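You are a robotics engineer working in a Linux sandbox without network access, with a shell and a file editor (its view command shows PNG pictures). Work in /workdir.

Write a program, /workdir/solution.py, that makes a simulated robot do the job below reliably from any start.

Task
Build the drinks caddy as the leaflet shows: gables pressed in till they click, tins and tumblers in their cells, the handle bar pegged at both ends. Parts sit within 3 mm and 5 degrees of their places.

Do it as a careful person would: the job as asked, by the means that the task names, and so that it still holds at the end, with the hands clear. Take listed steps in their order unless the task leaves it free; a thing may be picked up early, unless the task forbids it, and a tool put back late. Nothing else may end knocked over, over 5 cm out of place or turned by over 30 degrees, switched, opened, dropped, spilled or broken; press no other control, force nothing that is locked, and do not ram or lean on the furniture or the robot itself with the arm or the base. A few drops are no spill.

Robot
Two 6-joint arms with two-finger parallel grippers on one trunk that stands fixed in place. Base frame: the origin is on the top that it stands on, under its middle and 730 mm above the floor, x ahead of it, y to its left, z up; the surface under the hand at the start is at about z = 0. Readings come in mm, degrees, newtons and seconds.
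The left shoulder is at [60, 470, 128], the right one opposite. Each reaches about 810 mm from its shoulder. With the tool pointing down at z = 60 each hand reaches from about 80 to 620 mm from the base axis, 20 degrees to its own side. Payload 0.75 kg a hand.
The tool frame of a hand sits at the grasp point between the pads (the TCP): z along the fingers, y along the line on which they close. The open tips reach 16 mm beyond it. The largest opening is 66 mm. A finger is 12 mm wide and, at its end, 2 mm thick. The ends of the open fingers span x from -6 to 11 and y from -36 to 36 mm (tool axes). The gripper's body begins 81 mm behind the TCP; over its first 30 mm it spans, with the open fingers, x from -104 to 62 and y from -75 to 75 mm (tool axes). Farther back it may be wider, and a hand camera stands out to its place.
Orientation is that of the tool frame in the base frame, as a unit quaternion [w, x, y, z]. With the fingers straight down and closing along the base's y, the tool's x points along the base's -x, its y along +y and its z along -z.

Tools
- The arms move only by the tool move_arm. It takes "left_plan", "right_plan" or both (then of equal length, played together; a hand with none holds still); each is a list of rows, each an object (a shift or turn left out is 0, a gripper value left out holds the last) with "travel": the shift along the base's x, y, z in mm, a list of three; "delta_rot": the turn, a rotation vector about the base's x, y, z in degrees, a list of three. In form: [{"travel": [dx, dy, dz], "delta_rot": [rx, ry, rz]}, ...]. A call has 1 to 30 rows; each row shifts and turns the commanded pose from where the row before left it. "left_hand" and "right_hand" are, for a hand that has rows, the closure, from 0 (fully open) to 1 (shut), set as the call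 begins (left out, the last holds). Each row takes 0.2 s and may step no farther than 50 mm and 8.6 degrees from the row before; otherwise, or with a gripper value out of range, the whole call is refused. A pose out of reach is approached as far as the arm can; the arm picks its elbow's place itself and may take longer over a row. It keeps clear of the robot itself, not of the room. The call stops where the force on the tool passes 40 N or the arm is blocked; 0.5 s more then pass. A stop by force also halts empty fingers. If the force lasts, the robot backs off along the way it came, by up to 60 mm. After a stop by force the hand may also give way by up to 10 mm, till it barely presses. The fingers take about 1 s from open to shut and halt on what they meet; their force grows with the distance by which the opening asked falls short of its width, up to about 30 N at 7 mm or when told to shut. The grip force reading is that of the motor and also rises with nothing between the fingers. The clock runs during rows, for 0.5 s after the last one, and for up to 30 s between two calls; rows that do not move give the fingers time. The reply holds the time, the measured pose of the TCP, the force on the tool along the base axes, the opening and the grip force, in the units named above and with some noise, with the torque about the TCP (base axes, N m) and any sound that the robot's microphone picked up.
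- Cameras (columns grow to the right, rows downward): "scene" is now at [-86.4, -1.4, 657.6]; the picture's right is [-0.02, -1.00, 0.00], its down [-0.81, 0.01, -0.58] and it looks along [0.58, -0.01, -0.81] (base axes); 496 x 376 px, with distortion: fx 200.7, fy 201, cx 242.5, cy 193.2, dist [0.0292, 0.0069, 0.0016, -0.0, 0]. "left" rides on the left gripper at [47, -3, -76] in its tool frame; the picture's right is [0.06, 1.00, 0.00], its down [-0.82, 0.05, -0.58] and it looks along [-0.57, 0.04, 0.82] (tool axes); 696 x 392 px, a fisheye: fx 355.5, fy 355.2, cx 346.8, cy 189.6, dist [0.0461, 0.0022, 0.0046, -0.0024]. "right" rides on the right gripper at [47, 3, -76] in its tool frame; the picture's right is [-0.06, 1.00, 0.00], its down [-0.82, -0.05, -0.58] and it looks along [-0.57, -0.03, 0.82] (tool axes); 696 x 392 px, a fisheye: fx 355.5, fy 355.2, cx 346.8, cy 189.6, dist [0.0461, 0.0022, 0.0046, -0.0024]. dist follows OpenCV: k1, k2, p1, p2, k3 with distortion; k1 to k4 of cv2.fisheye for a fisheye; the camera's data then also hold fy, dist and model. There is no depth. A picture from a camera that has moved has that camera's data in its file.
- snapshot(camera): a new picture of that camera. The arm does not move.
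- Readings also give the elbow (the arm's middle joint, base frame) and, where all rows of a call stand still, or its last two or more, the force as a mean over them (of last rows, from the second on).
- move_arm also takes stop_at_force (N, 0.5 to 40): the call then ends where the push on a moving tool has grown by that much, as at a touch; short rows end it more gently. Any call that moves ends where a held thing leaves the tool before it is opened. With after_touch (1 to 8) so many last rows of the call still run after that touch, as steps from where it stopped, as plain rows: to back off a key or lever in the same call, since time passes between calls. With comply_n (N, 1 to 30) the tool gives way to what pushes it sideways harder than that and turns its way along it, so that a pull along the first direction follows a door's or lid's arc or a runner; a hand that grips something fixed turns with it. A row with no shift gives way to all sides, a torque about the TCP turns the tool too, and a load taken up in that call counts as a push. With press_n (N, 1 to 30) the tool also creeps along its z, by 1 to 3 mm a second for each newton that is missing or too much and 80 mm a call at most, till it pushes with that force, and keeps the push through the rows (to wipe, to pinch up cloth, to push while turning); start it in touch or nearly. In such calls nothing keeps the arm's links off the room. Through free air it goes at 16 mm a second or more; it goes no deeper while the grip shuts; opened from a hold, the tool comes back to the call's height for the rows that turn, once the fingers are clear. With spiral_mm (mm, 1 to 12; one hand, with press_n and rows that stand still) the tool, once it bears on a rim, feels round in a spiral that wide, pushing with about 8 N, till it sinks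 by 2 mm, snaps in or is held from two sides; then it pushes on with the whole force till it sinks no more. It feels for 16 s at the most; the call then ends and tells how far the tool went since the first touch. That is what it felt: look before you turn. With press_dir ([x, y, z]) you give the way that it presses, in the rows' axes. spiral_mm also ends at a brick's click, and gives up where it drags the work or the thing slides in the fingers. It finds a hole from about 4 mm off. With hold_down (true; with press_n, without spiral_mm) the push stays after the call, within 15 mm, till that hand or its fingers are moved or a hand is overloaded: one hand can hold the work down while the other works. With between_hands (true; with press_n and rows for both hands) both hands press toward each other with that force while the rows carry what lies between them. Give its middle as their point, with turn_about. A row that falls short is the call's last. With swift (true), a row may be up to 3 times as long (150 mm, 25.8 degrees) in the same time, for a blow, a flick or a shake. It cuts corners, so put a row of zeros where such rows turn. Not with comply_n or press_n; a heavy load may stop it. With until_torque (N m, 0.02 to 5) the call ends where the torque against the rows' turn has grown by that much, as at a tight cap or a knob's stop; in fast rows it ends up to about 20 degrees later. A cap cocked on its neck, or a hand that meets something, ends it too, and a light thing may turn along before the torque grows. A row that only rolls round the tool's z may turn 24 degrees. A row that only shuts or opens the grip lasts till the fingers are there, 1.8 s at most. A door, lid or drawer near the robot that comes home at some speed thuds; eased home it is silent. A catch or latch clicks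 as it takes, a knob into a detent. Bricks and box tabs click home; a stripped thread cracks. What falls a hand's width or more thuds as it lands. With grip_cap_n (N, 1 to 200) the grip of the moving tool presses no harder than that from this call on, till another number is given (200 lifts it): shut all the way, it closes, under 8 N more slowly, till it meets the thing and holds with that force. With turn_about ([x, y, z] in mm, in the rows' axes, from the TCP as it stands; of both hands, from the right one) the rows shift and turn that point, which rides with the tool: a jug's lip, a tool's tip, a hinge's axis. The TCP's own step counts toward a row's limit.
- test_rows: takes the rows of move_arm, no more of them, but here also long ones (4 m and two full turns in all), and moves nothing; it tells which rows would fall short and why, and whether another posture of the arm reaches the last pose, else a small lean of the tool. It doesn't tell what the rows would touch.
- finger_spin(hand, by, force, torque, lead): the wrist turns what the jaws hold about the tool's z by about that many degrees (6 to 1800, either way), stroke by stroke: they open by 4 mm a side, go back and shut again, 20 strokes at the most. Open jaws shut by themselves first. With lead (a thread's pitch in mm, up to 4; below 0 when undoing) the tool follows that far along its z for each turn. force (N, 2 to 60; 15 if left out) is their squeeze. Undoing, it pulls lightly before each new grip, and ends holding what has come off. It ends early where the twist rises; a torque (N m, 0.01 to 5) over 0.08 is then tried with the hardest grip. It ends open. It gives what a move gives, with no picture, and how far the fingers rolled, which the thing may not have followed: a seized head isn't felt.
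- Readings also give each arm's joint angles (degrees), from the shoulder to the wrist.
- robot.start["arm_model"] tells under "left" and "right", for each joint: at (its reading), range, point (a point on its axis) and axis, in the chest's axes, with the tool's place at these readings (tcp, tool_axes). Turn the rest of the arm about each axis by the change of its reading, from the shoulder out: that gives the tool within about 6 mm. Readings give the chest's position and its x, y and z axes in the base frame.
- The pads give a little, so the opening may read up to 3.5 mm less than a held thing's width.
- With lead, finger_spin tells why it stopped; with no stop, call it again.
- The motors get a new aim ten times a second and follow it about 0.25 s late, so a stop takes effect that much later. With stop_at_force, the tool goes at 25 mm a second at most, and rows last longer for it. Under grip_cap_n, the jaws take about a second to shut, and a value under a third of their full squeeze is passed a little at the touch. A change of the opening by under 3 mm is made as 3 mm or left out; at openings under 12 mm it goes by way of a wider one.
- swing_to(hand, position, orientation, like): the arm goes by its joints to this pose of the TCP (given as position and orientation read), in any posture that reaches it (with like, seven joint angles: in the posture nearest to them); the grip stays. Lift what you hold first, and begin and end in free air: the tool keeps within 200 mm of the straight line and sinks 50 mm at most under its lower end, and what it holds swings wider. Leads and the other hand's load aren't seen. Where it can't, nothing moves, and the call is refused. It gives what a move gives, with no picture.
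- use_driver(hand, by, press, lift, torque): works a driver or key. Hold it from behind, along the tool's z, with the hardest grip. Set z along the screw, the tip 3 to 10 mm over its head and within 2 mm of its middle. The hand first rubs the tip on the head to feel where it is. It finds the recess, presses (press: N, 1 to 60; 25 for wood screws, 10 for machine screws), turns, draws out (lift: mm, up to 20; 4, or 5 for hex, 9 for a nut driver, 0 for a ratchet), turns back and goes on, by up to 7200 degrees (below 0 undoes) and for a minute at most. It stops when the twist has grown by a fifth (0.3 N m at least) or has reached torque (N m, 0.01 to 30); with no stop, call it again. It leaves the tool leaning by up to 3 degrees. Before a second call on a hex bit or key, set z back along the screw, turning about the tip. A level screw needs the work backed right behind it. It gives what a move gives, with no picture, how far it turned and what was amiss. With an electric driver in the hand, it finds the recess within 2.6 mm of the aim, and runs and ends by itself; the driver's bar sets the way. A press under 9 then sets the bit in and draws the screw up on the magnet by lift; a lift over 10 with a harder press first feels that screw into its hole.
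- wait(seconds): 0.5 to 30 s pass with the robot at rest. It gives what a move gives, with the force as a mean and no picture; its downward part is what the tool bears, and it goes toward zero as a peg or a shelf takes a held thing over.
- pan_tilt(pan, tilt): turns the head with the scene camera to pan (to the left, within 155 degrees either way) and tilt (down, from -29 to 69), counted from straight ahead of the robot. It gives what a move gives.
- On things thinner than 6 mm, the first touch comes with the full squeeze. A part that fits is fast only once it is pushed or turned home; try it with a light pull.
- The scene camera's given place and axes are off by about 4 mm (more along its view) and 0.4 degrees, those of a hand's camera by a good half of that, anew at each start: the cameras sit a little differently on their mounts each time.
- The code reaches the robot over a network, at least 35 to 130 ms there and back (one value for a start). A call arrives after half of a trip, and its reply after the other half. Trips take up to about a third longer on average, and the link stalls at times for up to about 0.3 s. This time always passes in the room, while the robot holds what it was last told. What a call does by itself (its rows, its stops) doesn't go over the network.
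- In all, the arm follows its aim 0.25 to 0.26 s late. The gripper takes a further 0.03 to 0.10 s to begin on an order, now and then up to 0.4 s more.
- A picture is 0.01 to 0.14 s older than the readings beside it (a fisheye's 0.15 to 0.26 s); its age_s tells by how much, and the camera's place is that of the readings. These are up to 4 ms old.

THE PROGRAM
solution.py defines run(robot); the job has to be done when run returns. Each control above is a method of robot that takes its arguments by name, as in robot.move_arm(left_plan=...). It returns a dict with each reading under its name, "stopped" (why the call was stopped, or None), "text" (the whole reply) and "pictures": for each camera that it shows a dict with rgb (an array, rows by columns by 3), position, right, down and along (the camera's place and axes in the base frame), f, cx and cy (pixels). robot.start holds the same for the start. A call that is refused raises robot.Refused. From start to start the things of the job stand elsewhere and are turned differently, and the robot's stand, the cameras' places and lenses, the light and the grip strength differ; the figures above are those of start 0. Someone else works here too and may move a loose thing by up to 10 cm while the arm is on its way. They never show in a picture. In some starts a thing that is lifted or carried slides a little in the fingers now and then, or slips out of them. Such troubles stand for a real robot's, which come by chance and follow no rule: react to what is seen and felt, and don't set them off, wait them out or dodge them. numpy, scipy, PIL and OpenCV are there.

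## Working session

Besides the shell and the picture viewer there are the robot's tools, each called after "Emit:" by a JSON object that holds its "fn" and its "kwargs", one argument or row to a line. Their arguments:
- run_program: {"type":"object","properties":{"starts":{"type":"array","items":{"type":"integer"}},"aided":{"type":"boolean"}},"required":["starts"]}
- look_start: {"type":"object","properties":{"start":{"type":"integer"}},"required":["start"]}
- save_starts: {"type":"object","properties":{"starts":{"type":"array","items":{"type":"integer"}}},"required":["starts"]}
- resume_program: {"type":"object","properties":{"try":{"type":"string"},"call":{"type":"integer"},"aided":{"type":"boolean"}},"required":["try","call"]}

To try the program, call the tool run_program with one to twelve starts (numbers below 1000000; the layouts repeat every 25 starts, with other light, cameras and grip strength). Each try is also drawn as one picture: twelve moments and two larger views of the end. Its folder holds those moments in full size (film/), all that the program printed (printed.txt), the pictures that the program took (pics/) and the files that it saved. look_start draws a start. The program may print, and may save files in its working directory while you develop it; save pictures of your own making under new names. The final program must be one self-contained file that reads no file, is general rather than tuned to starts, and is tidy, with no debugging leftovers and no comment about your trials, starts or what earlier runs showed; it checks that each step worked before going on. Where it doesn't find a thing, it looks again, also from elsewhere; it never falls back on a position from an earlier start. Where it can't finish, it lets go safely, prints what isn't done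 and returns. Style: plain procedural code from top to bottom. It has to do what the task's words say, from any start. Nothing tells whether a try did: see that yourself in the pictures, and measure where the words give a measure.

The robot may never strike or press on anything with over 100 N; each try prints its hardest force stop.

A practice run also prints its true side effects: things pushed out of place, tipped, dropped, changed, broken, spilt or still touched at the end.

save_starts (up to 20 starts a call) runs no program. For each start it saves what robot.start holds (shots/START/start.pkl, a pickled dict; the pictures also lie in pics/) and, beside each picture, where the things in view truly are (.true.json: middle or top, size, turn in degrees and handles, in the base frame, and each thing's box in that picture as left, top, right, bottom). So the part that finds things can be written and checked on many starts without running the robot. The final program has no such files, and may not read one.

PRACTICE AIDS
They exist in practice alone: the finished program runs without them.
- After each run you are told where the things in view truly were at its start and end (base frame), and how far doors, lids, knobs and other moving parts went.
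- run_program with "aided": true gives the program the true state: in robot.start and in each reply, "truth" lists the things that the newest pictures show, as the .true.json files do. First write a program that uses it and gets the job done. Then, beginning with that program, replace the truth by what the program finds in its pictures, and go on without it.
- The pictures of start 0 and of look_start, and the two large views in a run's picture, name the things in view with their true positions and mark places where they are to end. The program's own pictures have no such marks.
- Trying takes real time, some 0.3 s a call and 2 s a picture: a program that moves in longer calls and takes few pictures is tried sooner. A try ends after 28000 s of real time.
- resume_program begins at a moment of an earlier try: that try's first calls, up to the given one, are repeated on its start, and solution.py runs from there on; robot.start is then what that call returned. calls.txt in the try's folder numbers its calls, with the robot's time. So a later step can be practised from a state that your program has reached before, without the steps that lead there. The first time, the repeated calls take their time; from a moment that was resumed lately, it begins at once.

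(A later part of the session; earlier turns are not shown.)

```bash
cd /workdir && cat src/h_measuring.py src/k_job.py
```

```text
# ---------------------------------------------------------------- measuring with the hand cameras

PLAY = {"divider": [0.3, 0.3, 0.3, 1.2, 0.2, 0.2], "gable": [0.3, 0.3, 0.3, 1, 0.2, 0.2],
        "middle rail": [0.3, 0.3, 0.3, 0.5, 0.2, 0.1], "side rail": [0.3, 0.3, 0.3, 0.5, 0.2, 0.1],
        "bar": [0.7, 0.3, 0.3, 1, 0.1, 0.1], "peg": [0.5, 0.5, 1, 1, 1, 0]}
CAN_PLAY, RACK_PLAY = [1, 1, 0.3, 0.2, 0.2, 0], [3, 0.5, 0.3, 1.5, 0.2, 0.4]
SEEN, FOUND = 0.25, 0.35


def group_freedoms(job, base, doubt):
    """How a thing on the table, and each part that it carries, may be off. The parts start from their seats."""
    group = group_of(job, base)
    put_group(job, base, base.T)
    swing = 1.5 * math.degrees(doubt / norm(base.shape.high - base.shape.low))
    rise, tilt = max(1, 0.3 * doubt), 2 if base.kind == "peg" else max(0.2, 0.04 * doubt)
    if abs(wrap(lean(base.T), 90)) > 8:
        rise, tilt = doubt, swing
    middle = pose(apply(base.T, (base.shape.low + base.shape.high) / 2))
    whole = freedom([doubt, doubt, rise, tilt, tilt, swing * (lean(base.T) > 8 or base.kind not in CANS)], group, frame=middle)
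    return [whole] + [freedom(PLAY.get(part.kind, CAN_PLAY) if part.done else RACK_PLAY, [part]) for part in group[1:]]


def reaches_for(views, T, doubt):
    """How many pixels to either side of its expected place an edge is looked for, round by round."""
    grain = min(norm(T[:3, 3] - view.T[:3, 3]) / view.focus[0] for view in views)
    return int(min(30, max(6, 2.5 * doubt / grain))), 4, 3


def refine(job, base, views, doubt, tries=0):
    """Fits a thing and what it carries to pictures. The second picture's camera may be off against the first."""
    views = [Record(**dict(vars(view), screens=[Record(**vars(screen)) for screen in view.screens])) for view in views]
    freedoms = group_freedoms(job, base, doubt)
    freedoms += [freedom([2, 2, 2, 0.4, 0.4, 0.4], views=[view], frame=base.T) for view in views[1:]]
    return fit_widely(views, group_of(job, base), placed_bodies(job), freedoms, reaches_for(views, base.T, doubt), tries)


def note_seat(part):
    part.seat = inverse(part.base.T) @ part.T


def confirm(job, part, views, doubt):
    """Fits a thing to pictures, and looks round there unless it fits firmly. If it is not where it was, the step ends."""
    def worth(result):
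        return support(result, *group) + 0.5 * result.firmness

    base, before = part.base or part, part.T
    group, result = group_of(job, base), refine(job, base, views, doubt, tries=10)
    if part.kind != "peg" and (result.firmness < FIRM or support(result, *group) < FOUND):
        base.last_seen = base.T
        found = find_standing(job, base, views[0], before[:3, 3] - 220, before[:3, 3] + 220)
        if found and worth(found := refine(job, base, views, 3, tries=10)) > worth(result) + 0.05:
            result = found
        for body, T in zip(group, result.poses):
            body.T = T
    for lost in (base, part):
        if support(result, *group_of(job, lost)) < FOUND:
            lose(job, lost)
            raise Trouble(f"the {lost.kind} is gone from its place")
    if part.base:
        note_seat(part)
    if norm(gap(before, part.T)[:3]) > 15:
        raise Trouble(f"the {part.kind} is not where it was")


def check_seats(job, parts, views):
    """Measures parts that stand loose in the caddy; those that are off their seats are to be set in again."""
    confirm(job, job.floor, views, 3)
    for part in parts:
        freedoms = [freedom(2.5 * np.array(PLAY.get(part.kind, CAN_PLAY)), [part])]
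        freedoms += [freedom([1, 1, 1, 0.3, 0.3, 0.3], views=[view], frame=job.floor.T) for view in views[1:]]
        result = fit_widely(views, group_of(job, job.floor), placed_bodies(job), freedoms, reaches_for(views, part.T, 3), 3)
        off = inverse(job.floor.T @ part.seat) @ part.T
        if support(result, part) < SEEN:
            lose(job, part)
        elif norm(off[:3, 3] * [1, 1, 0.6]) > 2.4 or lean(off) > 4:
            part.base, part.done = None, False
    for part in parts:
        if not part.done:
            raise Trouble(f"the {part.kind} is off its place")


def hidden_share(eye, points, bodies):
    distances = np.linalg.norm(points - eye, axis=1)
    return (cast(bodies, eye, unit(points - eye))[0] < distances - 2).mean()


def telling_viewpoints(job, arm, part, choices, cost, avoided=(), screens=()):
    """Free viewpoints that are cheap and from which little of a part is hidden, the best first."""
    points = apply(part.T, part.shape.marks[::1 + len(part.shape.marks) // 50])
    others = [body for body in placed_bodies(job) if body is not part] + list(screens)
    free = itertools.islice(free_viewpoints(job, arm, choices, cost, avoided), 40)
    return sorted(free, key=lambda choice: cost(choice) + 60 * hidden_share((choice.T @ arm.camera)[:3, 3], points, others))


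def inspect(job, arm, part, near):
    """A slanting picture of a part, from a viewpoint near a posture of an arm or else from the other hand."""
    def cost(choice):
        slant = 0.7 if HANDLING[part.kind].round else abs(rz(choice.azimuth)[:, 0] @ part.T[:3, 1])
        steep = 15 * (abs(choice.dip - 57) > 10)
        return 0.3 * np.abs(choice.q - near).max() + 0.1 * choice.distance + 40 * abs(slant - 0.7) + steep

    def look_with(looker):
        choices = viewpoints(job, looker, apply(part.T, part.shape.marks).mean(0), (35, 50, 65, 80), (210, 250, 300))
        return look_from(job, looker, telling_viewpoints(job, looker, part, choices, cost))

    with contextlib.suppress(NoWay):
        return look_with(arm)
    near = job.arms[OTHER[arm.hand]].q
    return look_with(job.arms[OTHER[arm.hand]])


def watch(job, arm, focus, poses):
    """A picture from the other hand, brought to where it sees a point from the side and is clear of the arm's next poses."""
    def cost(choice):
        across = abs(rz(choice.azimuth)[:, 0] @ tool(arm)[:3, 1])
        return 0.05 * effort(watcher, choice.q) + 0.15 * choice.distance + 50 * (1 - across) + 0.5 * abs(choice.dip - 35)

    watcher = job.arms[OTHER[arm.hand]]
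    choices = viewpoints(job, watcher, focus, (20, 35, 50), (180, 220, 270, 330), range(0, 360, 15))
    avoided = [body for q in postures(arm, poses) for body in arm_bodies(arm, q)]
    try:
        return look_from(job, watcher, telling_viewpoints(job, watcher, arm.holds, choices, cost, avoided, arm_bodies(arm)), travel)
    except NoWay:
        park(job, watcher)
        return look(job, watcher.hand)


def slip_freedom(arm, doubt):
    """How a held part may have slid between the pads."""
    return freedom([doubt, 0.3, doubt, 0.7, doubt, 0.7], [arm.holds], frame=tool(arm) @ pose(PAD))


def measure_hold(job, arm, doubt, watched=None):
    """Measures the caddy and the held part against the hand that holds it, with both hand cameras."""
    part, views = arm.holds, [look(job, arm.hand), watched or look(job, OTHER[arm.hand])]
    freedoms = [slip_freedom(arm, doubt), freedom([3, 3, 3, 0.5, 0.5, 0.5], views=views[1:], frame=job.floor.T)]
    freedoms += group_freedoms(job, job.floor, doubt)
    result = fit_widely(views, group_of(job, job.floor) + [part], placed_bodies(job), freedoms, (int(4 + 3 * doubt), 4, 3))
    arm.grip = inverse(part.T) @ tool(arm)
    return result


def measure_offer(job, giver, doubt):
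    """Measures a held part against the hand that is to take it over."""
    part, views = giver.holds, [look(job, OTHER[giver.hand]), look(job, giver.hand)]
    freedoms = [slip_freedom(giver, doubt), freedom([2, 2, 2, 0.5, 0.5, 0.5], [part], views[1:], tool(giver))]
    result = fit_widely(views, [part], placed_bodies(job), freedoms, (int(8 + 4 * doubt), 4, 3))
    giver.grip = inverse(part.T) @ tool(giver)
    return result


# ---------------------------------------------------------------- searching with the hand cameras

SEARCH_PATTERN = [np.zeros(3)] + [rz(angle)[:, 0] * radius for radius, angles in (
    (130, (0, 120, 240, 60, 180, 300)), (250, range(0, 360, 30))) for angle in angles]


def rest_poses(part):
    """The ways in which a part comes to rest on the table; a peg also rests in its rack."""
    turns = [np.eye(3), rx(86.7 if part.kind == "tumbler" else 90)] + [rx(180)] * HANDLING[part.kind].round
    poses = [pose(-(part.shape.corners @ R[2]).min() * UP, R) for R in turns]
    return poses + ([shifted(poses[0], 14 * UP), shifted(poses[1], 10 * UP)] if part.kind == "peg" else [])


def patches(job, view, part):
    """Spots on the table where a picture shows a patch that may be the part, and that nothing known explains."""
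    image = colour_map(view, part.shape.colour, expected_sight(view, placed_bodies(job)))
    mask = ndimage.binary_opening(image > 0.1, iterations=1 + 2 * view.fisheye)
    _, _, stats, middles = cv2.connectedComponentsWithStats(np.uint8(mask))
    rays = rays_through(view, middles)
    distances = (25 - view.T[2, 3]) / np.minimum(rays[:, 2], -0.2)
    spots = view.T[:3, 3] + rays * distances[:, None]
    sizes = stats[:, cv2.CC_STAT_AREA] * (distances / view.focus[0]) ** 2 / np.sort(part.shape.high - part.shape.low)[1:].prod()
    on_table = (spots[:, 0] > 0) & (spots[:, :2] @ WALL_WAYS.T < job.walls).all(1) & (rays[:, 2] < -0.3)
    return list(spots[1:][(on_table & (sizes > 0.08) & (sizes < 2))[1:]])


def look_down(job, spot, distances, away_from=None):
    """A picture of a spot from above; if another is given, from a place well apart from that one's."""
    free = [arm for arm in job.arms.values() if not arm.holds]
    arm = job.arms[away_from.camera] if away_from else min(free, key=lambda arm: norm(spot - SHOULDER[arm.hand]))

    def cost(choice):
        apart = norm((choice.T @ arm.camera)[:3, 3] - away_from.T[:3, 3]) if away_from else 160
        return 0.1 * effort(arm, choice.q) + 0.3 * abs(apart - 160) + 0.5 * abs(choice.dip - 70)

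    return look_from(job, arm, free_viewpoints(job, arm, viewpoints(job, arm, spot, (45, 58, 70, 85), distances), cost))


def look_twice(job, spot, distances):
    first = look_down(job, spot, distances)
    return [first, look_down(job, spot, distances + (distances[-1] + 50,), first)]


def find_in_views(job, part, views, spot):
    """Looks for a part, lying anyhow, in pictures of a spot; tells whether it was found."""
    radius = 25 + norm(part.shape.high - part.shape.low) / 2
    low, high = [*(spot[:2] - radius), 0], [*(spot[:2] + radius), 20 + radius]
    known, found = placed_bodies(job), []
    guesses = [T @ rest for rest in rest_poses(part) for T, _ in hunt(views, [new_body(part.kind, rest)], low, high, known)]
    askew = [T for T, _ in hunt(views, [new_body(part.kind, np.eye(4))], low, high, known, resting=False, count=3)]
    for number, part.T in enumerate(guesses + askew):
        refine(job, part, views, 4)
        found.append((support(refine(job, part, views, 2), part) + 0.08 * (number < len(guesses)), part.T))
    best = max(found, key=lambda item: item[0], default=(0, None))
    part.T = best[1] if best[0] > 0.5 else None
    return part.T is not None


def search(job, parts, middle, looks, views=()):
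    """Looks round a spot, ever farther out, and closely at each patch that may be one of some like parts."""
    def pictures():
        yield from views
        for step in SEARCH_PATTERN[:looks]:
            with contextlib.suppress(NoWay):
                yield look_down(job, (middle + step) * [1, 1, 0] + 20 * UP, (300, 360))

    missing, checked = [part for part in parts if part.T is None], []
    for view in pictures() if missing else ():
        for spot in sorted(patches(job, view, missing[0]), key=lambda spot: norm(spot - middle))[:4]:
            if all(norm(spot - other) > 25 for other in checked) and norm(spot - middle) < 150 + 15 * looks:
                checked.append(spot)
                with contextlib.suppress(NoWay):
                    close = look_twice(job, spot, (210, 260) if missing[0].kind == "peg" else (280, 330))
                    if find_in_views(job, missing[0], close, spot):
                        checked[-1] = missing.pop(0).T[:3, 3]
            if not missing:
                return


# ---------------------------------------------------------------- the job

MOST_TROUBLES = 12


def new_job(robot):
    job = Record(robot=robot, arms={hand: new_arm(hand, robot.start) for hand in HANDS}, bodies=[], margin=30.0,
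                 gains={camera: [] for camera in HANDS + ("scene",)}, head_error=np.eye(4), slid=False, clicks=0,
                 calibration=np.zeros(39), seats=dict(SEATS), failed_picks=[],
                 heights=np.zeros((110, 180)), walls=np.array([700.0, 570, 900]))

    def add(kind, base=None, seat=None):
        job.bodies.append(Record(kind=kind, shape=SHAPES[kind], T=None, base=base, seat=seat, done=False, last_seen=None))
        return job.bodies[-1]

    job.floor = add("floor")
    job.racks = [add("plate rack"), add("rail rack")]
    for kind, y in zip(("divider", "divider", "gable", "gable"), PLATE_SLOTS):
        add(kind, job.racks[0], pose([0, y, 21]))
    for kind, y in zip(("middle rail", "side rail", "side rail"), RAIL_SLOTS):
        add(kind, job.racks[1], pose([0, y, 10]))
    for kind in ("bar", "orange tin", "lemon tin", "berry tin", "tumbler", "tumbler", "tumbler", "peg", "peg"):
        add(kind)
    return job


def search_pegs(job, looks):
    pegs = parts_of(job, "peg")
    last = [peg.last_seen[:3, 3] for peg in pegs if peg.T is None and peg.last_seen is not None]
    search(job, pegs, last[0] if last else apply(job.racks[1].T, [0, 50, 0]), looks)


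def prepare(job):
    """Finds the parts, maps the room and calibrates the arms."""
    for _ in range(3):
        views = survey(job)
        if all(body.T is not None for body in [job.floor] + job.racks):
            break
    else:
        raise Trouble("the caddy's floor or a rack of its parts is not to be seen")
    map_room(job, views)
    calibrate(job)
    job.margin = 15
    search_pegs(job, 4)


def find_missing(job, kind):
    """Looks for the caddy if it is lost, and for the missing parts of a kind if none is at hand."""
    missing = [] if loose_parts(job, kind) else [part for part in parts_of(job, kind) if part.T is None]
    views = survey(job) if job.floor.T is None or missing and kind != "peg" else []
    if job.floor.T is None:
        raise Trouble("the caddy is not to be seen")
    if missing and kind == "peg":
        search_pegs(job, len(SEARCH_PATTERN))
    elif missing and not loose_parts(job, kind):
        last = job.floor.T if missing[0].last_seen is None else missing[0].last_seen
        search(job, missing[:1], last[:3, 3], len(SEARCH_PATTERN), views)
    if not loose_parts(job, kind):
        raise Trouble(f"no {kind} is to be found")


def choose_tin_side(job):
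    """The empty caddy is the same both ways round; the tins get the row that is easier to reach."""
    stands = np.array([job.floor.T, job.floor.T @ pose(R=rz(180))])
    if np.argmin(sum(work_costs(job, kind, stands) for kind in CANS)):
        job.seats.update({kind: [pose(-seat[:3, 3]) for seat in job.seats[kind]] for kind in CANS})


def holder(job):
    return next((arm for arm in job.arms.values() if arm.holds), None)


def put_in(job, kind):
    """Puts one more part of a kind into the caddy, beginning with the one in hand if there is one."""
    find_missing(job, kind)
    if not holder(job):
        if kind in CANS and not any(can.done for can in parts_of(job, *CANS)):
            choose_tin_side(job)
        job.plan = next_transfer(job, kind)
        if job.plan is None:
            raise Trouble(f"no arm can get at the {kind}")
        take(job, job.plan)
    arm, part, seat = holder(job), job.plan.part, job.plan.seat
    for _ in range(4):
        place = place_choice(job, arm, part, seat, arm.grip)
        if arm.hold is HANDLING[kind].sets[0] and place.cost < 2 * HANDOVER_COST:
            break
        arm = hand_over(job, arm, seat)
    else:
        raise Trouble(f"no arm can take the {kind} to its place")
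    set_in(job, arm, seat @ place.turn)
    if kind == "peg" and len(open_seats(job, kind)) > 1:
        draw_bar_home(job, arm, seat @ place.turn)
    part.done, part.base = True, job.floor
    part.seat = inverse(job.floor.T) @ (part.T if kind == "bar" else goal(job, part, seat @ place.turn))
    if kind == "divider" and not job.slid:
        job.slid = slide_caddy(job, arm)
    let_go(job, arm, HANDLING[kind].retreat)
    check_seats(job, [part] if kind in CANS else [], [look(job, arm.hand)])


def review(job, *kinds):
    """Looks into the caddy from two sides and checks the parts of some kinds."""
    check_seats(job, parts_of(job, *kinds), look_twice(job, apply(job.floor.T, 70 * UP), (230, 280)))


def next_kind(job):
    return next((kind for kind in SEATS if open_seats(job, kind)), None)


def build(job):
    """Puts the parts in, in the leaflet's order. After a trouble it goes on from where things are."""
    troubles = dict.fromkeys([*SEATS, None], 0)
    while True:
        kind = next_kind(job)
        try:
            if kind is None:
                return review(job, "peg")
            if holder(job) and troubles[kind] % 4 == 3:
                set_aside(job, holder(job))
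            if kind == "bar" and not troubles[kind]:
                review(job, *CANS)
            put_in(job, kind)
        except (Trouble, job.robot.Refused) as trouble:
            troubles[kind] += 1
            if troubles[kind] > MOST_TROUBLES:
                raise
            print(f"Trying again: {trouble}.")


def leave(job):
    """Lays down what the hands hold and takes them away."""
    for arm in job.arms.values():
        with contextlib.suppress(Trouble, job.robot.Refused):
            if arm.holds:
                set_aside(job, arm)
    for arm in job.arms.values():
        with contextlib.suppress(Trouble, job.robot.Refused):
            park(job, arm)


def run(robot):
    job = new_job(robot)
    try:
        prepare(job)
        build(job)
        print("The caddy is built.")
    except (Trouble, robot.Refused) as trouble:
        left = [f"{len(open_seats(job, kind))} x {kind}" for kind in SEATS if open_seats(job, kind)]
        print(f"Giving up: {trouble}. Not done: {', '.join(left) or 'the last check'}.")
    leave(job)
```

```bash
cd /workdir && cat src/i_handling.py && sed -n '/^def fit(/,/^def hunt/p' src/c_vision.py && cat dev/hook.py
```

```text
# ---------------------------------------------------------------- taking and handing over

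def grasp(job, arm, part, hold, grip):
    """Goes the last stretch to a part and shuts the fingers on it; where that fails, they open and draw back."""
    set_opening(job, arm, hold.opening)
    target = part.T @ grip
    for back, pace in ((24, 12), (8, 8), (0, 4)):
        stopped = go(job, arm, target @ pose(-back * UP), pace)["stopped"]
        off = gap(np.eye(4), inverse(target) @ tool(arm))
        if stopped or off[2] + back < -4:
            back_off(job, arm, 50 - back)
            raise Trouble(f"the fingers met something on their way to the {part.kind}")
    set_opening(job, arm, 0)
    if abs(arm.opening - (hold.width - 1.5)) > 3.5:
        set_opening(job, arm, hold.opening)
        back_off(job, arm, 50)
        raise Trouble(f"the fingers did not get the {part.kind}")
    arm.holds, arm.hold, arm.grip = part, hold, grip @ twist(off * [1, 0, 1, 0, 1, 0])
    part.base, part.done = None, False


def take(job, plan):
    """Looks at a part from the side and from before the grasp, grasps it and lifts it."""
    arm, part = plan.arm, plan.part
    first = inspect(job, arm, part, postures(arm, part.T @ plan.turn @ plan.grip))
    confirm(job, part, [first], 8)
    job.failed_picks.append(plan)
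    reach(job, arm, part.T @ plan.turn @ plan.grip @ pose(-50 * UP))
    confirm(job, part, [look(job, arm.hand)] + [first] * (part.kind == "peg"), 2)
    if spare_of(postures(arm, pick_poses(part, (plan.turn @ plan.grip)[None])[0, 0])).min() < 1.5:
        raise Trouble(f"the {part.kind} is out of reach with this grip")
    grasp(job, arm, part, plan.hold, plan.turn @ plan.grip)
    arm.grip = inverse(plan.turn) @ arm.grip
    job.failed_picks.clear()
    go(job, arm, shifted(tool(arm), 45 * UP), 10, free=False)


def let_go(job, arm, retreat):
    arm.holds = None
    set_opening(job, arm, arm.opening + 7)
    back_off(job, arm, retreat)


def hand_over(job, giver, seat):
    """Passes the held part to the other hand, in the grip that brings it nearest to its seat; returns that arm."""
    part, taker = giver.holds, job.arms[OTHER[giver.hand]]
    over = taking_over(part, giver.hold, giver.grip, finishing_costs(job, taker, part, seat))
    meeting = plan_meeting(job, giver, taker, over.turn @ over.grip) if over else None
    if meeting is None:
        raise Trouble(f"the {part.kind} cannot change hands")
    reach(job, giver, meeting @ giver.grip)
    giver.grip = inverse(over.turn) @ giver.grip
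    carry(giver)
    travel(job, taker, part.T @ over.grip @ pose(-50 * UP), winding=True, **closure(taker, FULL_OPENING))
    for doubt in (4, 1.5):
        if support(measure_offer(job, giver, doubt), part) < SEEN:
            raise Trouble(f"the {part.kind} does not show in the fingers")
        go(job, taker, part.T @ over.grip @ pose(-40 * UP), 8, still=2)
    grasp(job, taker, part, over.hold, over.grip)
    let_go(job, giver, 90)
    return taker


def set_aside(job, arm):
    """Lays the held part on a free spot of the table and lets go of it."""
    part, random = arm.holds, np.random.default_rng(6)
    as_held = pose(-(part.shape.corners @ part.T[2, :3]).min() * UP, part.T[:3, :3])
    spots = random.uniform([150, -450, -180], [550, 450, 180], (4000, 3))
    bodies, points = fixed_obstacles(job, [part]), hand_points(arm.opening + 8)
    choices = []
    for lying in (rest_poses(part)[part.kind not in (*CANS, "bar")], as_held):
        places = flat_poses(spots) @ pose(-12 * UP) @ lying @ random.choice(HANDLING[part.kind].turns, len(spots))
        outlines = places[:, None, :2, 3] + part.shape.marks[::5] @ np.swapaxes(places[:, :2, :3], -1, -2)
        roomy = sample(free_table(job, [part]), (outlines - CORNER)[..., ::-1] / FINE).min(1)
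        tools = places[np.argsort(-roomy)[:300]] @ arm.grip
        cost, row = best_row(job, arm, np.stack([pose(60 * UP) @ tools, tools, tools @ pose(-50 * UP)], 1), points, bodies)
        choices.append((cost + 100 * (lying is as_held), tools[row]))
    cost, target = min(choices, key=lambda choice: choice[0])
    if cost == np.inf:
        raise Trouble(f"there is no room to lay the {part.kind} down")
    reach(job, arm, shifted(target, 60 * UP))
    for height, pace in ((10, 10), (0, 4)):
        go(job, arm, shifted(target, height * UP), pace, free=False)
    let_go(job, arm, 50)


# ---------------------------------------------------------------- setting in

BAR_SHORT = 3.0


def goal(job, part, seat):
    """Where a part is to end. A peg goes where the bar's hole is."""
    if part.kind != "peg":
        return job.floor.T @ seat
    bar = apply(inverse(job.floor.T), parts_of(job, "bar")[0].T[:3, 3])
    return job.floor.T @ pose(bar * [1, 0, 0]) @ seat


def offset(job, part, seat):
    """How far a part is short of its seat, and how far its leading end is off to the side."""
    way = HANDLING[part.kind].way
    T = inverse(goal(job, part, seat)) @ part.T
    end = -way * (-part.shape.corners @ way).max()
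    off = apply(T, end) - end
    return off @ way, norm(off - (off @ way) * way)


def advance(job, arm, seat, short, pace, free=False):
    """Leads the held part along its way till it is that far short of its seat; tells by how much it stays behind."""
    part = arm.holds
    go(job, arm, goal(job, part, seat) @ pose(short * HANDLING[part.kind].way) @ arm.grip, pace, free=free)
    return offset(job, part, seat)[0] - short


def arrive(job, arm, seat):
    """Brings the held part before its seat, and measures it and the caddy there."""
    part, rules, caddy, grip = arm.holds, HANDLING[arm.holds.kind], job.floor.T, arm.grip
    reach(job, arm, goal(job, part, seat) @ rules.arrival @ grip)
    watched = watch(job, arm, apply(caddy @ seat, rules.gates[-1] * rules.way), place_poses(part.kind, caddy @ seat, grip[None])[0, 0])
    result = measure_hold(job, arm, 4, watched)
    if support(result, *group_of(job, job.floor)) < FOUND:
        arm.grip = grip
        put_group(job, job.floor, caddy)
        lose(job, job.floor)
        raise Trouble("the caddy is not where it was")
    if support(result, part) < FOUND and support(measure_hold(job, arm, 9, watched), part) < SEEN:
        arm.grip = grip
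        raise Trouble(f"the {part.kind} does not show in the fingers")
    if norm(gap(grip, arm.grip)) > 6:
        raise Trouble(f"the {part.kind} has slid in the fingers")


def pass_gate(job, arm, seat, gate):
    """Brings the held part through a narrow opening: it is measured before it, and drawn back where it meets the rim."""
    rules = HANDLING[arm.holds.kind]
    free, across = gate == rules.gates[0], np.cross(rules.way, [0, 1, 0])
    for attempt in range(7):
        advance(job, arm, seat, gate + 8, 8, free and not attempt)
        measure_hold(job, arm, 1.5)
        aimed = seat @ pose((attempt > 2) * turn(90 * attempt * rules.way) @ across)
        for beyond in (4.5, 2, 5, 2, 5, 2):
            advance(job, arm, aimed, gate + beyond, 3, free)
            if beyond == 2 and offset(job, arm.holds, aimed)[1] < rules.slack:
                break
        if advance(job, arm, aimed, gate - 6, 3) < 3.5:
            return
    raise Trouble(f"the {arm.holds.kind} does not go in")


def press_down(job, arm, most):
    """Pushes the held part down ever harder, up to a force or till it clicks, and eases off."""
    clicks, q = job.clicks, postures(arm, shifted(tool(arm), -UP))
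    for force in range(5, most + 1, 5):
        if bear_on(job, arm, q, -force * UP)["stopped"] or job.clicks > clicks:
            break
    bear_on(job, arm, arm.q, 0 * UP)


def bring_home(job, arm, seat):
    """Leads the held part the last stretch, and measures that it has got there. A gable has to click."""
    part, clicks = arm.holds, job.clicks
    end = BAR_SHORT if part.kind == "bar" else 0
    for attempt in range(4):
        if part.kind in CANS:
            advance(job, arm, seat, 7, 8, free=True)
            measure_hold(job, arm, 1.5)
            advance(job, arm, seat, 3, 3, free=True)
        advance(job, arm, seat, end or -1.5, 4)
        if part.kind == "gable" and job.clicks == clicks:
            press_down(job, arm, 30)
        elif attempt and part.kind != "bar" and offset(job, part, seat)[0] > 1.2:
            press_down(job, arm, 10)
        measure_hold(job, arm, 1.5)
        short, aside = offset(job, part, seat)
        if job.clicks > clicks if part.kind == "gable" else max(abs(short - end), aside) < 1.6 + 0.3 * attempt:
            return
        advance(job, arm, seat, end + 5, 4)
    raise Trouble(f"the {part.kind} does not go home")


def set_in(job, arm, seat):
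    """Leads the held part into its seat; where it does not go in, it is drawn out again."""
    rules = HANDLING[arm.holds.kind]
    arrive(job, arm, seat)
    try:
        advance(job, arm, seat, rules.gates[0] + rules.hover - 4, 12, free=True)
        for gate in rules.gates:
            pass_gate(job, arm, seat, gate)
        bring_home(job, arm, seat)
    except Trouble:
        if arm.holds:
            advance(job, arm, seat, rules.gates[0] + rules.hover, 8)
        raise


def draw_bar_home(job, arm, seat):
    """Slides the bar, by the peg that is in it, till the peg's head meets the gable."""
    bar, before = parts_of(job, "bar")[0], arm.holds.T[:3, 3]
    inward = -np.sign(seat[0, 3]) * job.floor.T[:3, 0]
    go(job, arm, shifted(job.floor.T @ seat @ arm.grip, inward), 2, free=False)
    bar.T = shifted(bar.T, (arm.holds.T[:3, 3] - before) @ inward * inward)
    note_seat(bar)


def slide_caddy(job, arm):
    """Slides the caddy, by the board that has just been set in, to where the rest of the job is easier."""
    hold = inverse(job.floor.T) @ tool(arm)
    bodies, points = fixed_obstacles(job, group_of(job, job.floor)), hand_points(arm.opening)
    for way in better_stands(job):
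        stops = [tool(arm)] + [shifted(T, (job.floor.T[2, 3] - T[2, 3] - 2) * UP) @ hold for T in flat_poses(way[[7, 15]])]
        try:
            path = [q for A, B in zip(stops, stops[1:]) for q in line(arm, A, B, 8)]
        except NoWay:
            continue
        if spare_of(np.array(path)).min() > 4 and clearance(job, arm, path[::2], points, bodies) > 5:
            park(job, job.arms[OTHER[arm.hand]])
            follow(job, arm, path, still=2, free=False)
            put_group(job, job.floor, tool(arm) @ inverse(hold))
            return True
    return False
def fit(views, bodies, scene, freedoms, reaches):
    """Moves bodies and cameras, within the freedoms, till the edges agree with the pictures."""
    freedoms = [Record(**vars(free)) for free in freedoms]
    so_far, information, found = np.zeros(6 * len(freedoms)), np.eye(6 * len(freedoms)), []
    for reach in reaches:
        found = [visible_marks(view, body, scene + view.screens) for view in views for body in bodies]
        found = [find_edges(marks, reach) for marks in found if marks]
        if not found:
            break
        for marks in found:
            marks.slopes = edge_slopes(marks, freedoms)
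        step, information = best_step(*(np.vstack([getattr(marks, name) for marks in found])
                                        for name in ("slopes", "offsets", "weights")), so_far, reach)
        so_far += step
        for marks in found:
            marks.hits = ((np.abs(marks.offsets - (marks.slopes @ step)[:, None]) < 1.1) & (marks.weights > 0.15)).any(1)
        for free, errors in zip(freedoms, step.reshape(-1, 6)):
            displace(free, errors)
    return Record(marks=found, information=information, errors=so_far.reshape(-1, 6))


def support(result, *bodies):
    """The share of some bodies' expected edges that the pictures showed."""
    hits = [marks.hits for marks in result.marks if among(marks.body, bodies)]
    return sum(hit.sum() for hit in hits) / (sum(len(hit) for hit in hits) + 5)


def firmness(result, bodies):
    """The support of just those edges that hold the first freedom in its worst direction."""
    shown, expected = np.zeros((6, 6)), np.zeros((6, 6))
    for marks in result.marks:
        if among(marks.body, bodies):
            slopes = marks.slopes[:, :6]
            shown += slopes[marks.hits].T @ slopes[marks.hits]
            expected += slopes.T @ slopes
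    slack = (1e-3 * np.trace(expected) + 1e-9) * np.eye(6)
    return np.linalg.eigvals(np.linalg.solve(expected + slack, shown + slack * support(result, *bodies))).real.min()


def fit_widely(views, bodies, scene, freedoms, reaches, tries=10):
    """The best of some fits, each begun with what the first freedom moves somewhere else; a firm one is the last."""
    things, judged = [thing for free in freedoms for thing in riders(free)], freedoms[0].bodies
    starts, results = [thing.T for thing in things], []
    for errors in np.vstack([np.zeros(6), 2 * np.random.default_rng(5).normal(size=(tries, 6))]):
        for thing, T in zip(things, starts):
            thing.T = T
        loose = [Record(**vars(free)) for free in freedoms]
        displace(loose[0], errors * (freedoms[0].spread > 1.2))
        result = fit(views, bodies, scene, loose, reaches)
        result.firmness, result.poses = firmness(result, judged), [thing.T for thing in things]
        results.append(result)
        if result.firmness > FIRM:
            break
    best = max(results, key=lambda result: support(result, *judged) + 0.5 * result.firmness + 0.04 * (result is results[0]))
    for thing, T in zip(things, best.poses):
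        thing.T = T
    return best


# ---------------------------------------------------------------- searching by colour

def expected_sight(view, bodies, step=3):
    """Per pixel: how far away those bodies or the robot show, and the colour that they have there."""
    height, width = view.rgb.shape[:2]
    pixels = np.stack(np.meshgrid(np.arange(0, width, step), np.arange(0, height, step)), -1) + (step - 1) / 2
    reach, met, _ = cast(bodies + view.screens, view.T[:3, 3], rays_through(view, pixels))
    colours = np.array([body.shape.colour for body in bodies + view.screens] + ["table"])[met]
    depth, colours = (layer.reshape(pixels.shape[:2]).repeat(step, 0).repeat(step, 1)[:height, :width]
                      for layer in (reach.astype(np.float32), colours))
    return Record(depth=depth, colours=colours)


def colour_map(view, colour, expected):
    """Per pixel: above zero for the colour, below for any other, and zero where nothing can be told."""
    image = (likeness(cv2.GaussianBlur(view.rgb, (0, 0), 0.7 + 0.5 * view.fisheye), colour) - 0.4).astype(np.float32)
    explained = np.isin(expected.colours, ["dark", colour, *LOOK_ALIKES.get(colour, ())])
    image[explained] = image[[0, -1]] = image[:, [0, -1]] = 0
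    return image


def agreement(view, image, depth, marks, poses, width):
    """For each pose: how well marks have their colour on the inside and, on the outline, not on the outside."""
    points, along, one, two = (np.einsum("nij,mj->nmi", poses[:, :3, :3], part) for part in marks)
    points = points + poses[:, None, :3, 3]
    sight = points - view.T[:3, 3]
    across = np.cross(sight, along)
    across = unit(across * np.sign((across * (one + two)).sum(-1, keepdims=True)))
    outline = (one * sight).sum(-1) * (two * sight).sum(-1) < 0
    inside = project(view, points - np.where(outline[..., None], across * width, (one + two) * 1.5))
    shown = np.linalg.norm(sight, axis=-1) < sample(depth, inside) + 8
    inner, outer = sample(image, inside) * shown, sample(image, project(view, points + across * width)) * shown
    return inner.mean(1) - 0.7 * (outer * outline).sum(1) / (outline.sum(1) + 2)


def hunt(views, parts, low, high, known=(), resting=True, count=1):
import sys; sys.path.insert(0,'/workdir/dev')
import dbg,time,traceback,pickle
cv2.setNumThreads(1)
DBG=Record(n=0,job=None,t=0)
def P(*a):
    with open('log.txt','a') as f: print('[%d %.0f]'%(DBG.job.robot.n,DBG.t),*a,file=f)
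def show(view,res,scale=2,gain=1.15):
    im=cv2.resize((view.rgb*gain).clip(0,255).astype(np.uint8),None,fx=scale,fy=scale,interpolation=cv2.INTER_CUBIC)
    for m in res.marks:
        if m.view is view:
            for u,h in zip(project(view,m.points),m.hits):
                cv2.circle(im,tuple(int(c) for c in np.round(((u+.5)*scale-.5)*16)),14,(0,255,255) if h else (255,0,255),-1,cv2.LINE_AA,4)
    return im[::-1,::-1].copy() if view.fisheye else im
def logged(f):
    def g(views,bodies,scene,freedoms,*a,**k):
        DBG.depth+=1
        try: r=f(views,bodies,scene,freedoms,*a,**k)
        finally: DBG.depth-=1
        fr=sys._getframe(1); who=fr.f_code.co_name
        if who=='refine': who=fr.f_back.f_code.co_name
        if DBG.depth or who in('find_standing','find_in_views','check_seats'): return r
        DBG.n+=1; os.makedirs('fits',exist_ok=True)
        for i,v in enumerate(views): cv2.imwrite('fits/%03d_%d_%s.jpg'%(DBG.n,i,who),show(v,r)[...,::-1],[cv2.IMWRITE_JPEG_QUALITY,80])
        for i,v in enumerate(views):
            u=project(v,apply(bodies[-1].T,bodies[-1].shape.marks).mean(0)); np.save('fits/%03d_%d_%s.npy'%(DBG.n,i,who),2*(np.array(v.rgb.shape[1::-1])-u if v.fisheye else u))
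        P('fit',DBG.n,who,' '.join('%s:%d'%(b.kind[:2],100*support(r,b)) for b in (bodies if len(bodies)<4 else [b for b in bodies if not getattr(b,'done',0) and b.kind!='floor']))+' all:%d'%(100*support(r,*bodies)),'err %.1f'%np.abs(r.errors).max(),'firm %.2f'%getattr(r,'firmness',0))
        return r
    return g
DBG.depth=0; fit=logged(fit); fit_widely=logged(fit_widely)
_fiv=find_in_views
def find_in_views(job,part,views,spot):
    r=_fiv(job,part,views,spot); P('patch',spot.round(),part.kind,r and (part.T[:3,3].round(),part.T[:3,2].round(2)))
    if r: T=part.T; refine(job,part,views,0.5); part.T=T
    else:
        DBG.n+=1
        for i,v in enumerate(views): cv2.imwrite('fits/%03d_%d_miss.jpg'%(DBG.n,i),show(v,Record(marks=[]))[...,::-1])
    return r
_put=put_in
def put_in(job,kind):
    P('====',kind)
    try: _put(job,kind)
    except Trouble as t:
        P('TROUBLE',kind,t,[f.name for f in traceback.extract_tb(t.__traceback__)][2:6]); checkpoint(job); raise
    P('after',spot_of(job.floor.T).round()); checkpoint(job)
_ho=hand_over
def hand_over(job,giver,seat):
    P('handover from',giver.hand); return _ho(job,giver,seat)
_take=take_reading
def take_reading(job,r):
    DBG.t=r['t']
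    if r['stopped']: P('STOP',r['stopped'][:150])
    for k in r:
        if not (k.startswith(("left","right","chest","head pan")) or "joints allow" in k or k in ('t','stopped','text','pictures','truth')): P('KEY',k,r[k])
    for l in r['text'].split('\n'):
        if 'click' in l or 'thud' in l: P('TEXT',l[:200])
    return _take(job,r)
_look=look
def look(job,camera):
    v=_look(job,camera)
    job.robot.note(T=v.T,screens=[(b.kind,b.T) for b in v.screens],qs={h:a.q+a.offsets for h,a in job.arms.items()},bases={h:a.base for h,a in job.arms.items()},op={h:a.opening for h,a in job.arms.items()},gain=np.median(job.gains[camera][-9:],axis=0),bodies=[(b.kind,b.T) for b in job.bodies],who=sys._getframe(1).f_code.co_name)
    return v
_new_job=new_job
def new_job(robot):
    DBG.job=_new_job(dbg.Log(robot)); return DBG.job
def checkpoint(job):
    robot=job.robot; job.robot=None
    shapes={id(s):k for k,s in SHAPES.items()}
    for b in job.bodies: b.shape=None
    keep={h:a.hold for h,a in job.arms.items()}
    for a in job.arms.values(): a.hold=[h is a.hold for h in HANDLING[a.holds.kind].sets].index(True) if a.holds else None
    fp=job.failed_picks; job.failed_picks=[]; pl=getattr(job,'plan',None); job.plan=pl and Record(part=pl.part,seat=pl.seat)
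    pickle.dump(job,open('cp_%d.pkl'%(robot.n+DBG.off),'wb')); job.robot=robot; job.failed_picks=fp; job.plan=pl
    for h,a in job.arms.items(): a.hold=keep[h]
    for b in job.bodies: b.shape=SHAPES[b.kind]
    P('checkpoint',robot.n+DBG.off)
DBG.off=0
def start_job(robot):
    if robot.start['t']>0:
        f=open('/workdir/dev/resume.txt').read().strip(); DBG.off=int(f.split('cp_')[1][:-4])
        log=dbg.Log(robot); job=DBG.job=pickle.load(open(f,'rb')); job.robot=log; job.seats['peg']=SEATS['peg']
        for b in job.bodies: b.shape=SHAPES[b.kind]
        for a in job.arms.values(): a.hold=HANDLING[a.holds.kind].sets[a.hold] if a.holds else None
        return job
    job=new_job(robot); prepare(job); P('walls',job.walls,[(b.kind[:6],None if b.T is None else b.T[:3,3].round()) for b in job.bodies if b.base is None])
    for h,a in job.arms.items(): P(h,a.offsets,gap(np.eye(4),a.mount),a.lag)
    checkpoint(job)
    return job
def rel(job,part,seat):
    T=inverse(goal(job,part,seat))@part.T; return np.r_[T[:3,3],turn_vector(T[:3,:3])].round(1)
_advance=advance
def advance(job,arm,seat,short,pace,free=False):
    r=_advance(job,arm,seat,short,pace,free); P('  at',short,rel(job,arm.holds,seat),arm.force); DBG.seat=seat; return r
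_bear=bear_on
def bear_on(job,arm,q,force):
    r=_bear(job,arm,q,force); P('  bear',force,rel(job,arm.holds,DBG.seat),arm.force); return r
_mh=measure_hold
def measure_hold(job,arm,doubt,watched=None):
    g=arm.grip; f=job.floor.T; r=_mh(job,arm,doubt,watched); P('  held moved',gap(g,arm.grip).round(1),'floor',gap(f,job.floor.T).round(1)[:3],true_state(job,arm.holds)); return r
_grasp=grasp
def grasp(job,arm,part,hold,grip):
    P('grasp',part.kind,arm.hand,hold.width,(part.T[:3,3]).round(1),'lean %.0f'%lean(part.T),'tool',(part.T@grip)[:3,2]); _grasp(job,arm,part,hold,grip); P('  got',gap(grip,arm.grip).round(1),arm.opening)
def true_state(job,part):
    th=job.robot.last.get('truth')
    if not th: return ''
    if isinstance(th,dict): th=th.get('things') or sum(th.values(),[])
    c=apply(part.T,(part.shape.low+part.shape.high)/2); t=min(th,key=lambda t:norm(c-t['centre']))
    return 'TRUE %s %s tilt %s believed %s'%(t['name'],t['centre'],t['tilt'],c.round(1))
_cs=check_seats
def check_seats(job,parts,views):
    try: _cs(job,parts,views)
    finally:
        if parts and job.floor.T is not None: P('seats',[(b.kind[:3],b.T is not None and (inverse(job.floor.T)@b.T-b.seat)[:3,3].round(1).tolist()) for b in parts])
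```

```bash
cd /workdir && ./lg 033 "====" 70 | grep -v -E "checkpoint" ; python dev/fs.py 033 3 4 7 14; cat dev/fz.py | head -20
```

```text
[0 0] ==== peg
[2 1106] fit 1 confirm pe:85 all:85 err 1.6 firm 0.85
[4 1108] fit 2 confirm pe:91 all:91 err 1.0 firm 0.89
[4 1108] grasp peg right 16 [297.7 -255.9 41.2] lean 1 tool [0.66 -0.3 -0.69]
[9 1116] got [0.1 0.3 -0.8 -0.1 0 -0 ] 14.0
[15 1134] fit 3 measure_hold pe:46 all:72 err 1.4 firm 0.11
[15 1134] held moved [-5.2 0.1 0.4 0 -7.1 0 ] floor [-0 -0.3 -0.1] 
[15 1134] TROUBLE peg the peg has slid in the fingers ['set_in', 'arrive']
[15 1134] ==== peg
[19 1144] fit 4 measure_hold pe:38 all:67 err 1.4 firm 0.09
[19 1144] held moved [-0.1 -0 0.1 0.1 0.1 0 ] floor [1.6 -0.7 0.1] 
[20 1149] at 42 [-0.2 0.7 45.4 0.3 -0.2 0.1] [-0.2 2.6 3.5]
[21 1151] at 34 [0.4 -0.1 35.7 0.1 -0.2 0.1] [-0.4 1.7 3.8]
[23 1151] fit 5 measure_hold pe:41 all:67 err 1.5 firm 0.10
[23 1151] held moved [0.2 -0 -0.1 0.1 0.1 0 ] floor [-0.2 0.5 -0.6] 
[24 1156] at 30.5 [-0.6 -0.5 30.7 -0 0.1 -0.1] [-0.4 2.6 3.6]
[25 1158] at 28 [-0 -0.4 27.6 0 0.2 -0.1] [-0.6 0.1 3.7]
[26 1159] at 20 [-0.5 -1 19.6 0 0.2 -0.3] [0.7 2.7 3.6]
[27 1162] at -1.5 [1 0.2 5.1 -0.1 -0.5 0.1] [-0.6 2 8.3]
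[29 1162] fit 6 measure_hold pe:30 all:68 err 1.6 firm 0.17
[29 1162] held moved [2.9 -0 -2 -0.1 -0.4 -0 ] floor [-0.6 -0 0.2] 
[30 1167] at 5 [-1.2 -0.5 5.2 -0.1 0.4 -0.1] [-2.4 -9 -0.2]
[31 1168] at -1.5 [0.2 0 2.5 -0 -0.4 -0.1] [-0.2 4.3 4.1]
[32 1171] bear [-0 -0 -5] [0.3 -0 0.5 -0.2 -0.5 -0 ] [0.2 -0.9 9.2]
[33 1174] bear [-0 -0 -10] [0.2 -0.2 0.3 -0.1 -0.6 -0.2] [-0.3 -1.7 13.5]
[34 1176] bear [0 0 0] [0.2 -0.1 0.3 -0.2 -0.6 -0.4] [-1.6 -4.9 3.5]
[36 1176] fit 7 measure_hold pe:20 all:67 err 1.7 firm 0.03
[36 1176] held moved [-4.8 -0 0.1 -0 -7.4 -0 ] floor [-0.5 0.1 -0 ] 
[37 1182] at 5 [0.4 -0.9 0.7 -0.4 0.6 0 ] [4.1 17.3 -1.8]
[38 1183] at -1.5 [0.6 -0.9 0.7 -0.3 0.1 0.1] [3.9 15.6 0 ]
[40 1183] fit 8 measure_hold pe:32 all:70 err 2.2 firm 0.07
[40 1183] held moved [3.2 0.1 -0.9 0.1 0 0 ] floor [-0.3 -0.9 0.2] 
[44 1192] fit 9 confirm all:83 err 0.7 firm 0.68
[44 1192] after [216 27 59]
[44 1192] ==== peg
[47 1200] fit 10 confirm pe:80 all:80 err 0.6 firm 0.80
[49 1203] fit 11 confirm pe:79 all:79 err 0.5 firm 0.42
[49 1203] grasp peg right 16 [278.6 -196.8 38.6] lean 2 tool [-0.18 0.13 -0.97]
[54 1210] got [-0.2 -0.1 -0.1 0.1 -0.2 -0 ] 14.0
[59 1222] fit 12 measure_hold pe:80 all:84 err 1.4 firm 0.46
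[59 1222] held moved [3 -0.1 -3.3 -0 0.7 -0 ] floor [-1.5 -2.3 0.5] 
[60 1224] at 42 [-1.4 0.7 41.7 -0.1 0.1 -0.1] [-0.4 1.1 4.2]
[61 1225] at 34 [-0.2 0.3 33.4 -0 0 -0.1] [-0.5 1.4 4.2]
[63 1225] fit 13 measure_hold pe:67 all:81 err 1.5 firm 0.38
[63 1225] held moved [0.1 0.1 -0.2 -0.1 0.2 -0 ] floor [0.1 0.3 0.3] 
[64 1227] at 30.5 [0.4 -0.4 30.6 0 -0.1 -0.1] [-0.2 1.6 4 ]
[65 1228] at 28 [0.2 -0.5 28.1 0.1 -0.1 -0.1] [0.5 1 4.9]
[66 1230] at 20 [-0.1 -0.4 20.6 0 -0 -0 ] [0.5 -0.9 3 ]
[67 1232] at -1.5 [-0.4 -0.1 -0 0.2 -0.1 0 ] [0.1 2 3.9]
[69 1232] fit 14 measure_hold pe:61 all:81 err 1.4 firm 0.13
[69 1232] held moved [-3.8 0.1 2.5 -0.2 -7.6 0 ] floor [-0.4 -0.1 0.4] 
[70 1238] at 5 [-0.6 -0 2.3 0 0.7 -0.3] [2 10.9 -0.8]
[71 1239] at -1.5 [-0.3 0.2 1.3 0.2 -0 -0.1] [1.5 8.2 4.2]
[72 1242] bear [-0 -0 -5] [-1.4 -0.4 -0.3 0.2 -0.1 -0.3] [1.8 6.8 2 ]
[73 1244] bear [-0 -0 -10] [-1.9 -0.6 -0.7 0.5 -0 -0.3] [1.2 8.1 4.3]
[74 1247] bear [0 0 0] [-1.8 -0.6 -0.6 0.7 -0 -0.4] [2.9 11.1 1.1]
[76 1247] fit 15 measure_hold pe:62 all:80 err 0.9 firm 0.48
[76 1247] held moved [0.4 0 -0.8 -0 0.1 0 ] floor [-0.1 -0.2 -0.2] 
[77 1249] at 5 [-0.4 -0.2 4.2 0.3 0 -0.2] [-0.6 -7.3 -3.6]
[78 1251] at -1.5 [0.4 0.5 -1.2 0.4 -0.1 -0.1] [0.9 2 4.4]
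[80 1251] fit 16 measure_hold pe:60 all:83 err 1.1 firm 0.51
[80 1251] held moved [-1.4 0 0.4 -0.1 -3.1 0 ] floor [-0.2 -0.5 -0.3] 
[83 1256] fit 17 confirm all:85 err 1.4 firm 0.56
[83 1256] after [215 24 60]
[88 1269] fit 18 confirm all:76 err 1.3 firm 0.66
[88 1269] seats [('peg', [0.3, 0.4, 0.6]), ('peg', [-0.2, -0.3, 0.0])]
[88 1269] BUILT
"""crops of fit overlays round the marks of the named colour: fz.py RUN n.view:x,y ..."""
import sys,glob,cv2,numpy as np
sys.path.insert(0,'/workdir/dev'); from dbg import sheet
run=glob.glob('/workdir/runs/'+sys.argv[1]+'*')[0]; ims=[]; S=150; sc=1.0
for n in sys.argv[2:]:
    if n[0]=='s': sc=float(n[1:]); continue
    if n[0]=='w': S=int(n[1:]); continue
    for f in sorted(glob.glob(run+'/fits/%03d_*.jpg'%int(n.split('.')[0]))):
        if '.' in n and f.split('/')[-1].split('_')[1]!=n.split('.')[1]: continue
        im=cv2.imread(f)[...,::-1].copy()
        try: x,y=np.load(f[:-4]+'.npy').astype(int)
        except Exception: x,y=696,392
        x=int(np.clip(x,S,im.shape[1]-S)); y=int(np.clip(y,S,im.shape[0]-S))
        im=im[y-S:y+S,x-S:x+S].copy(); cv2.putText(im,f.split('/')[-1][:5],(5,20),0,0.7,(255,255,0),2); ims.append(im)
sheet(ims,min(4,len(ims)),'fs',sc)Traceback (most recent call last):
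  File "/workdir/dev/fs.py", line 9, in <module>
    im=cv2.imread(f)[...,::-1].copy(); cv2.putText(im,f.split('/')[-1][:-4],(10,40),0,1.2,(255,255,0),2); ims.append(im)
       ~~~~~~~~~~~~~^^^^^^^^^^
TypeError: 'NoneType' object is not subscriptable
```

```bash
cd /workdir && python dev/fz.py 033 3 7 12 14 w130 s1.3
```

```text
(no output)
```

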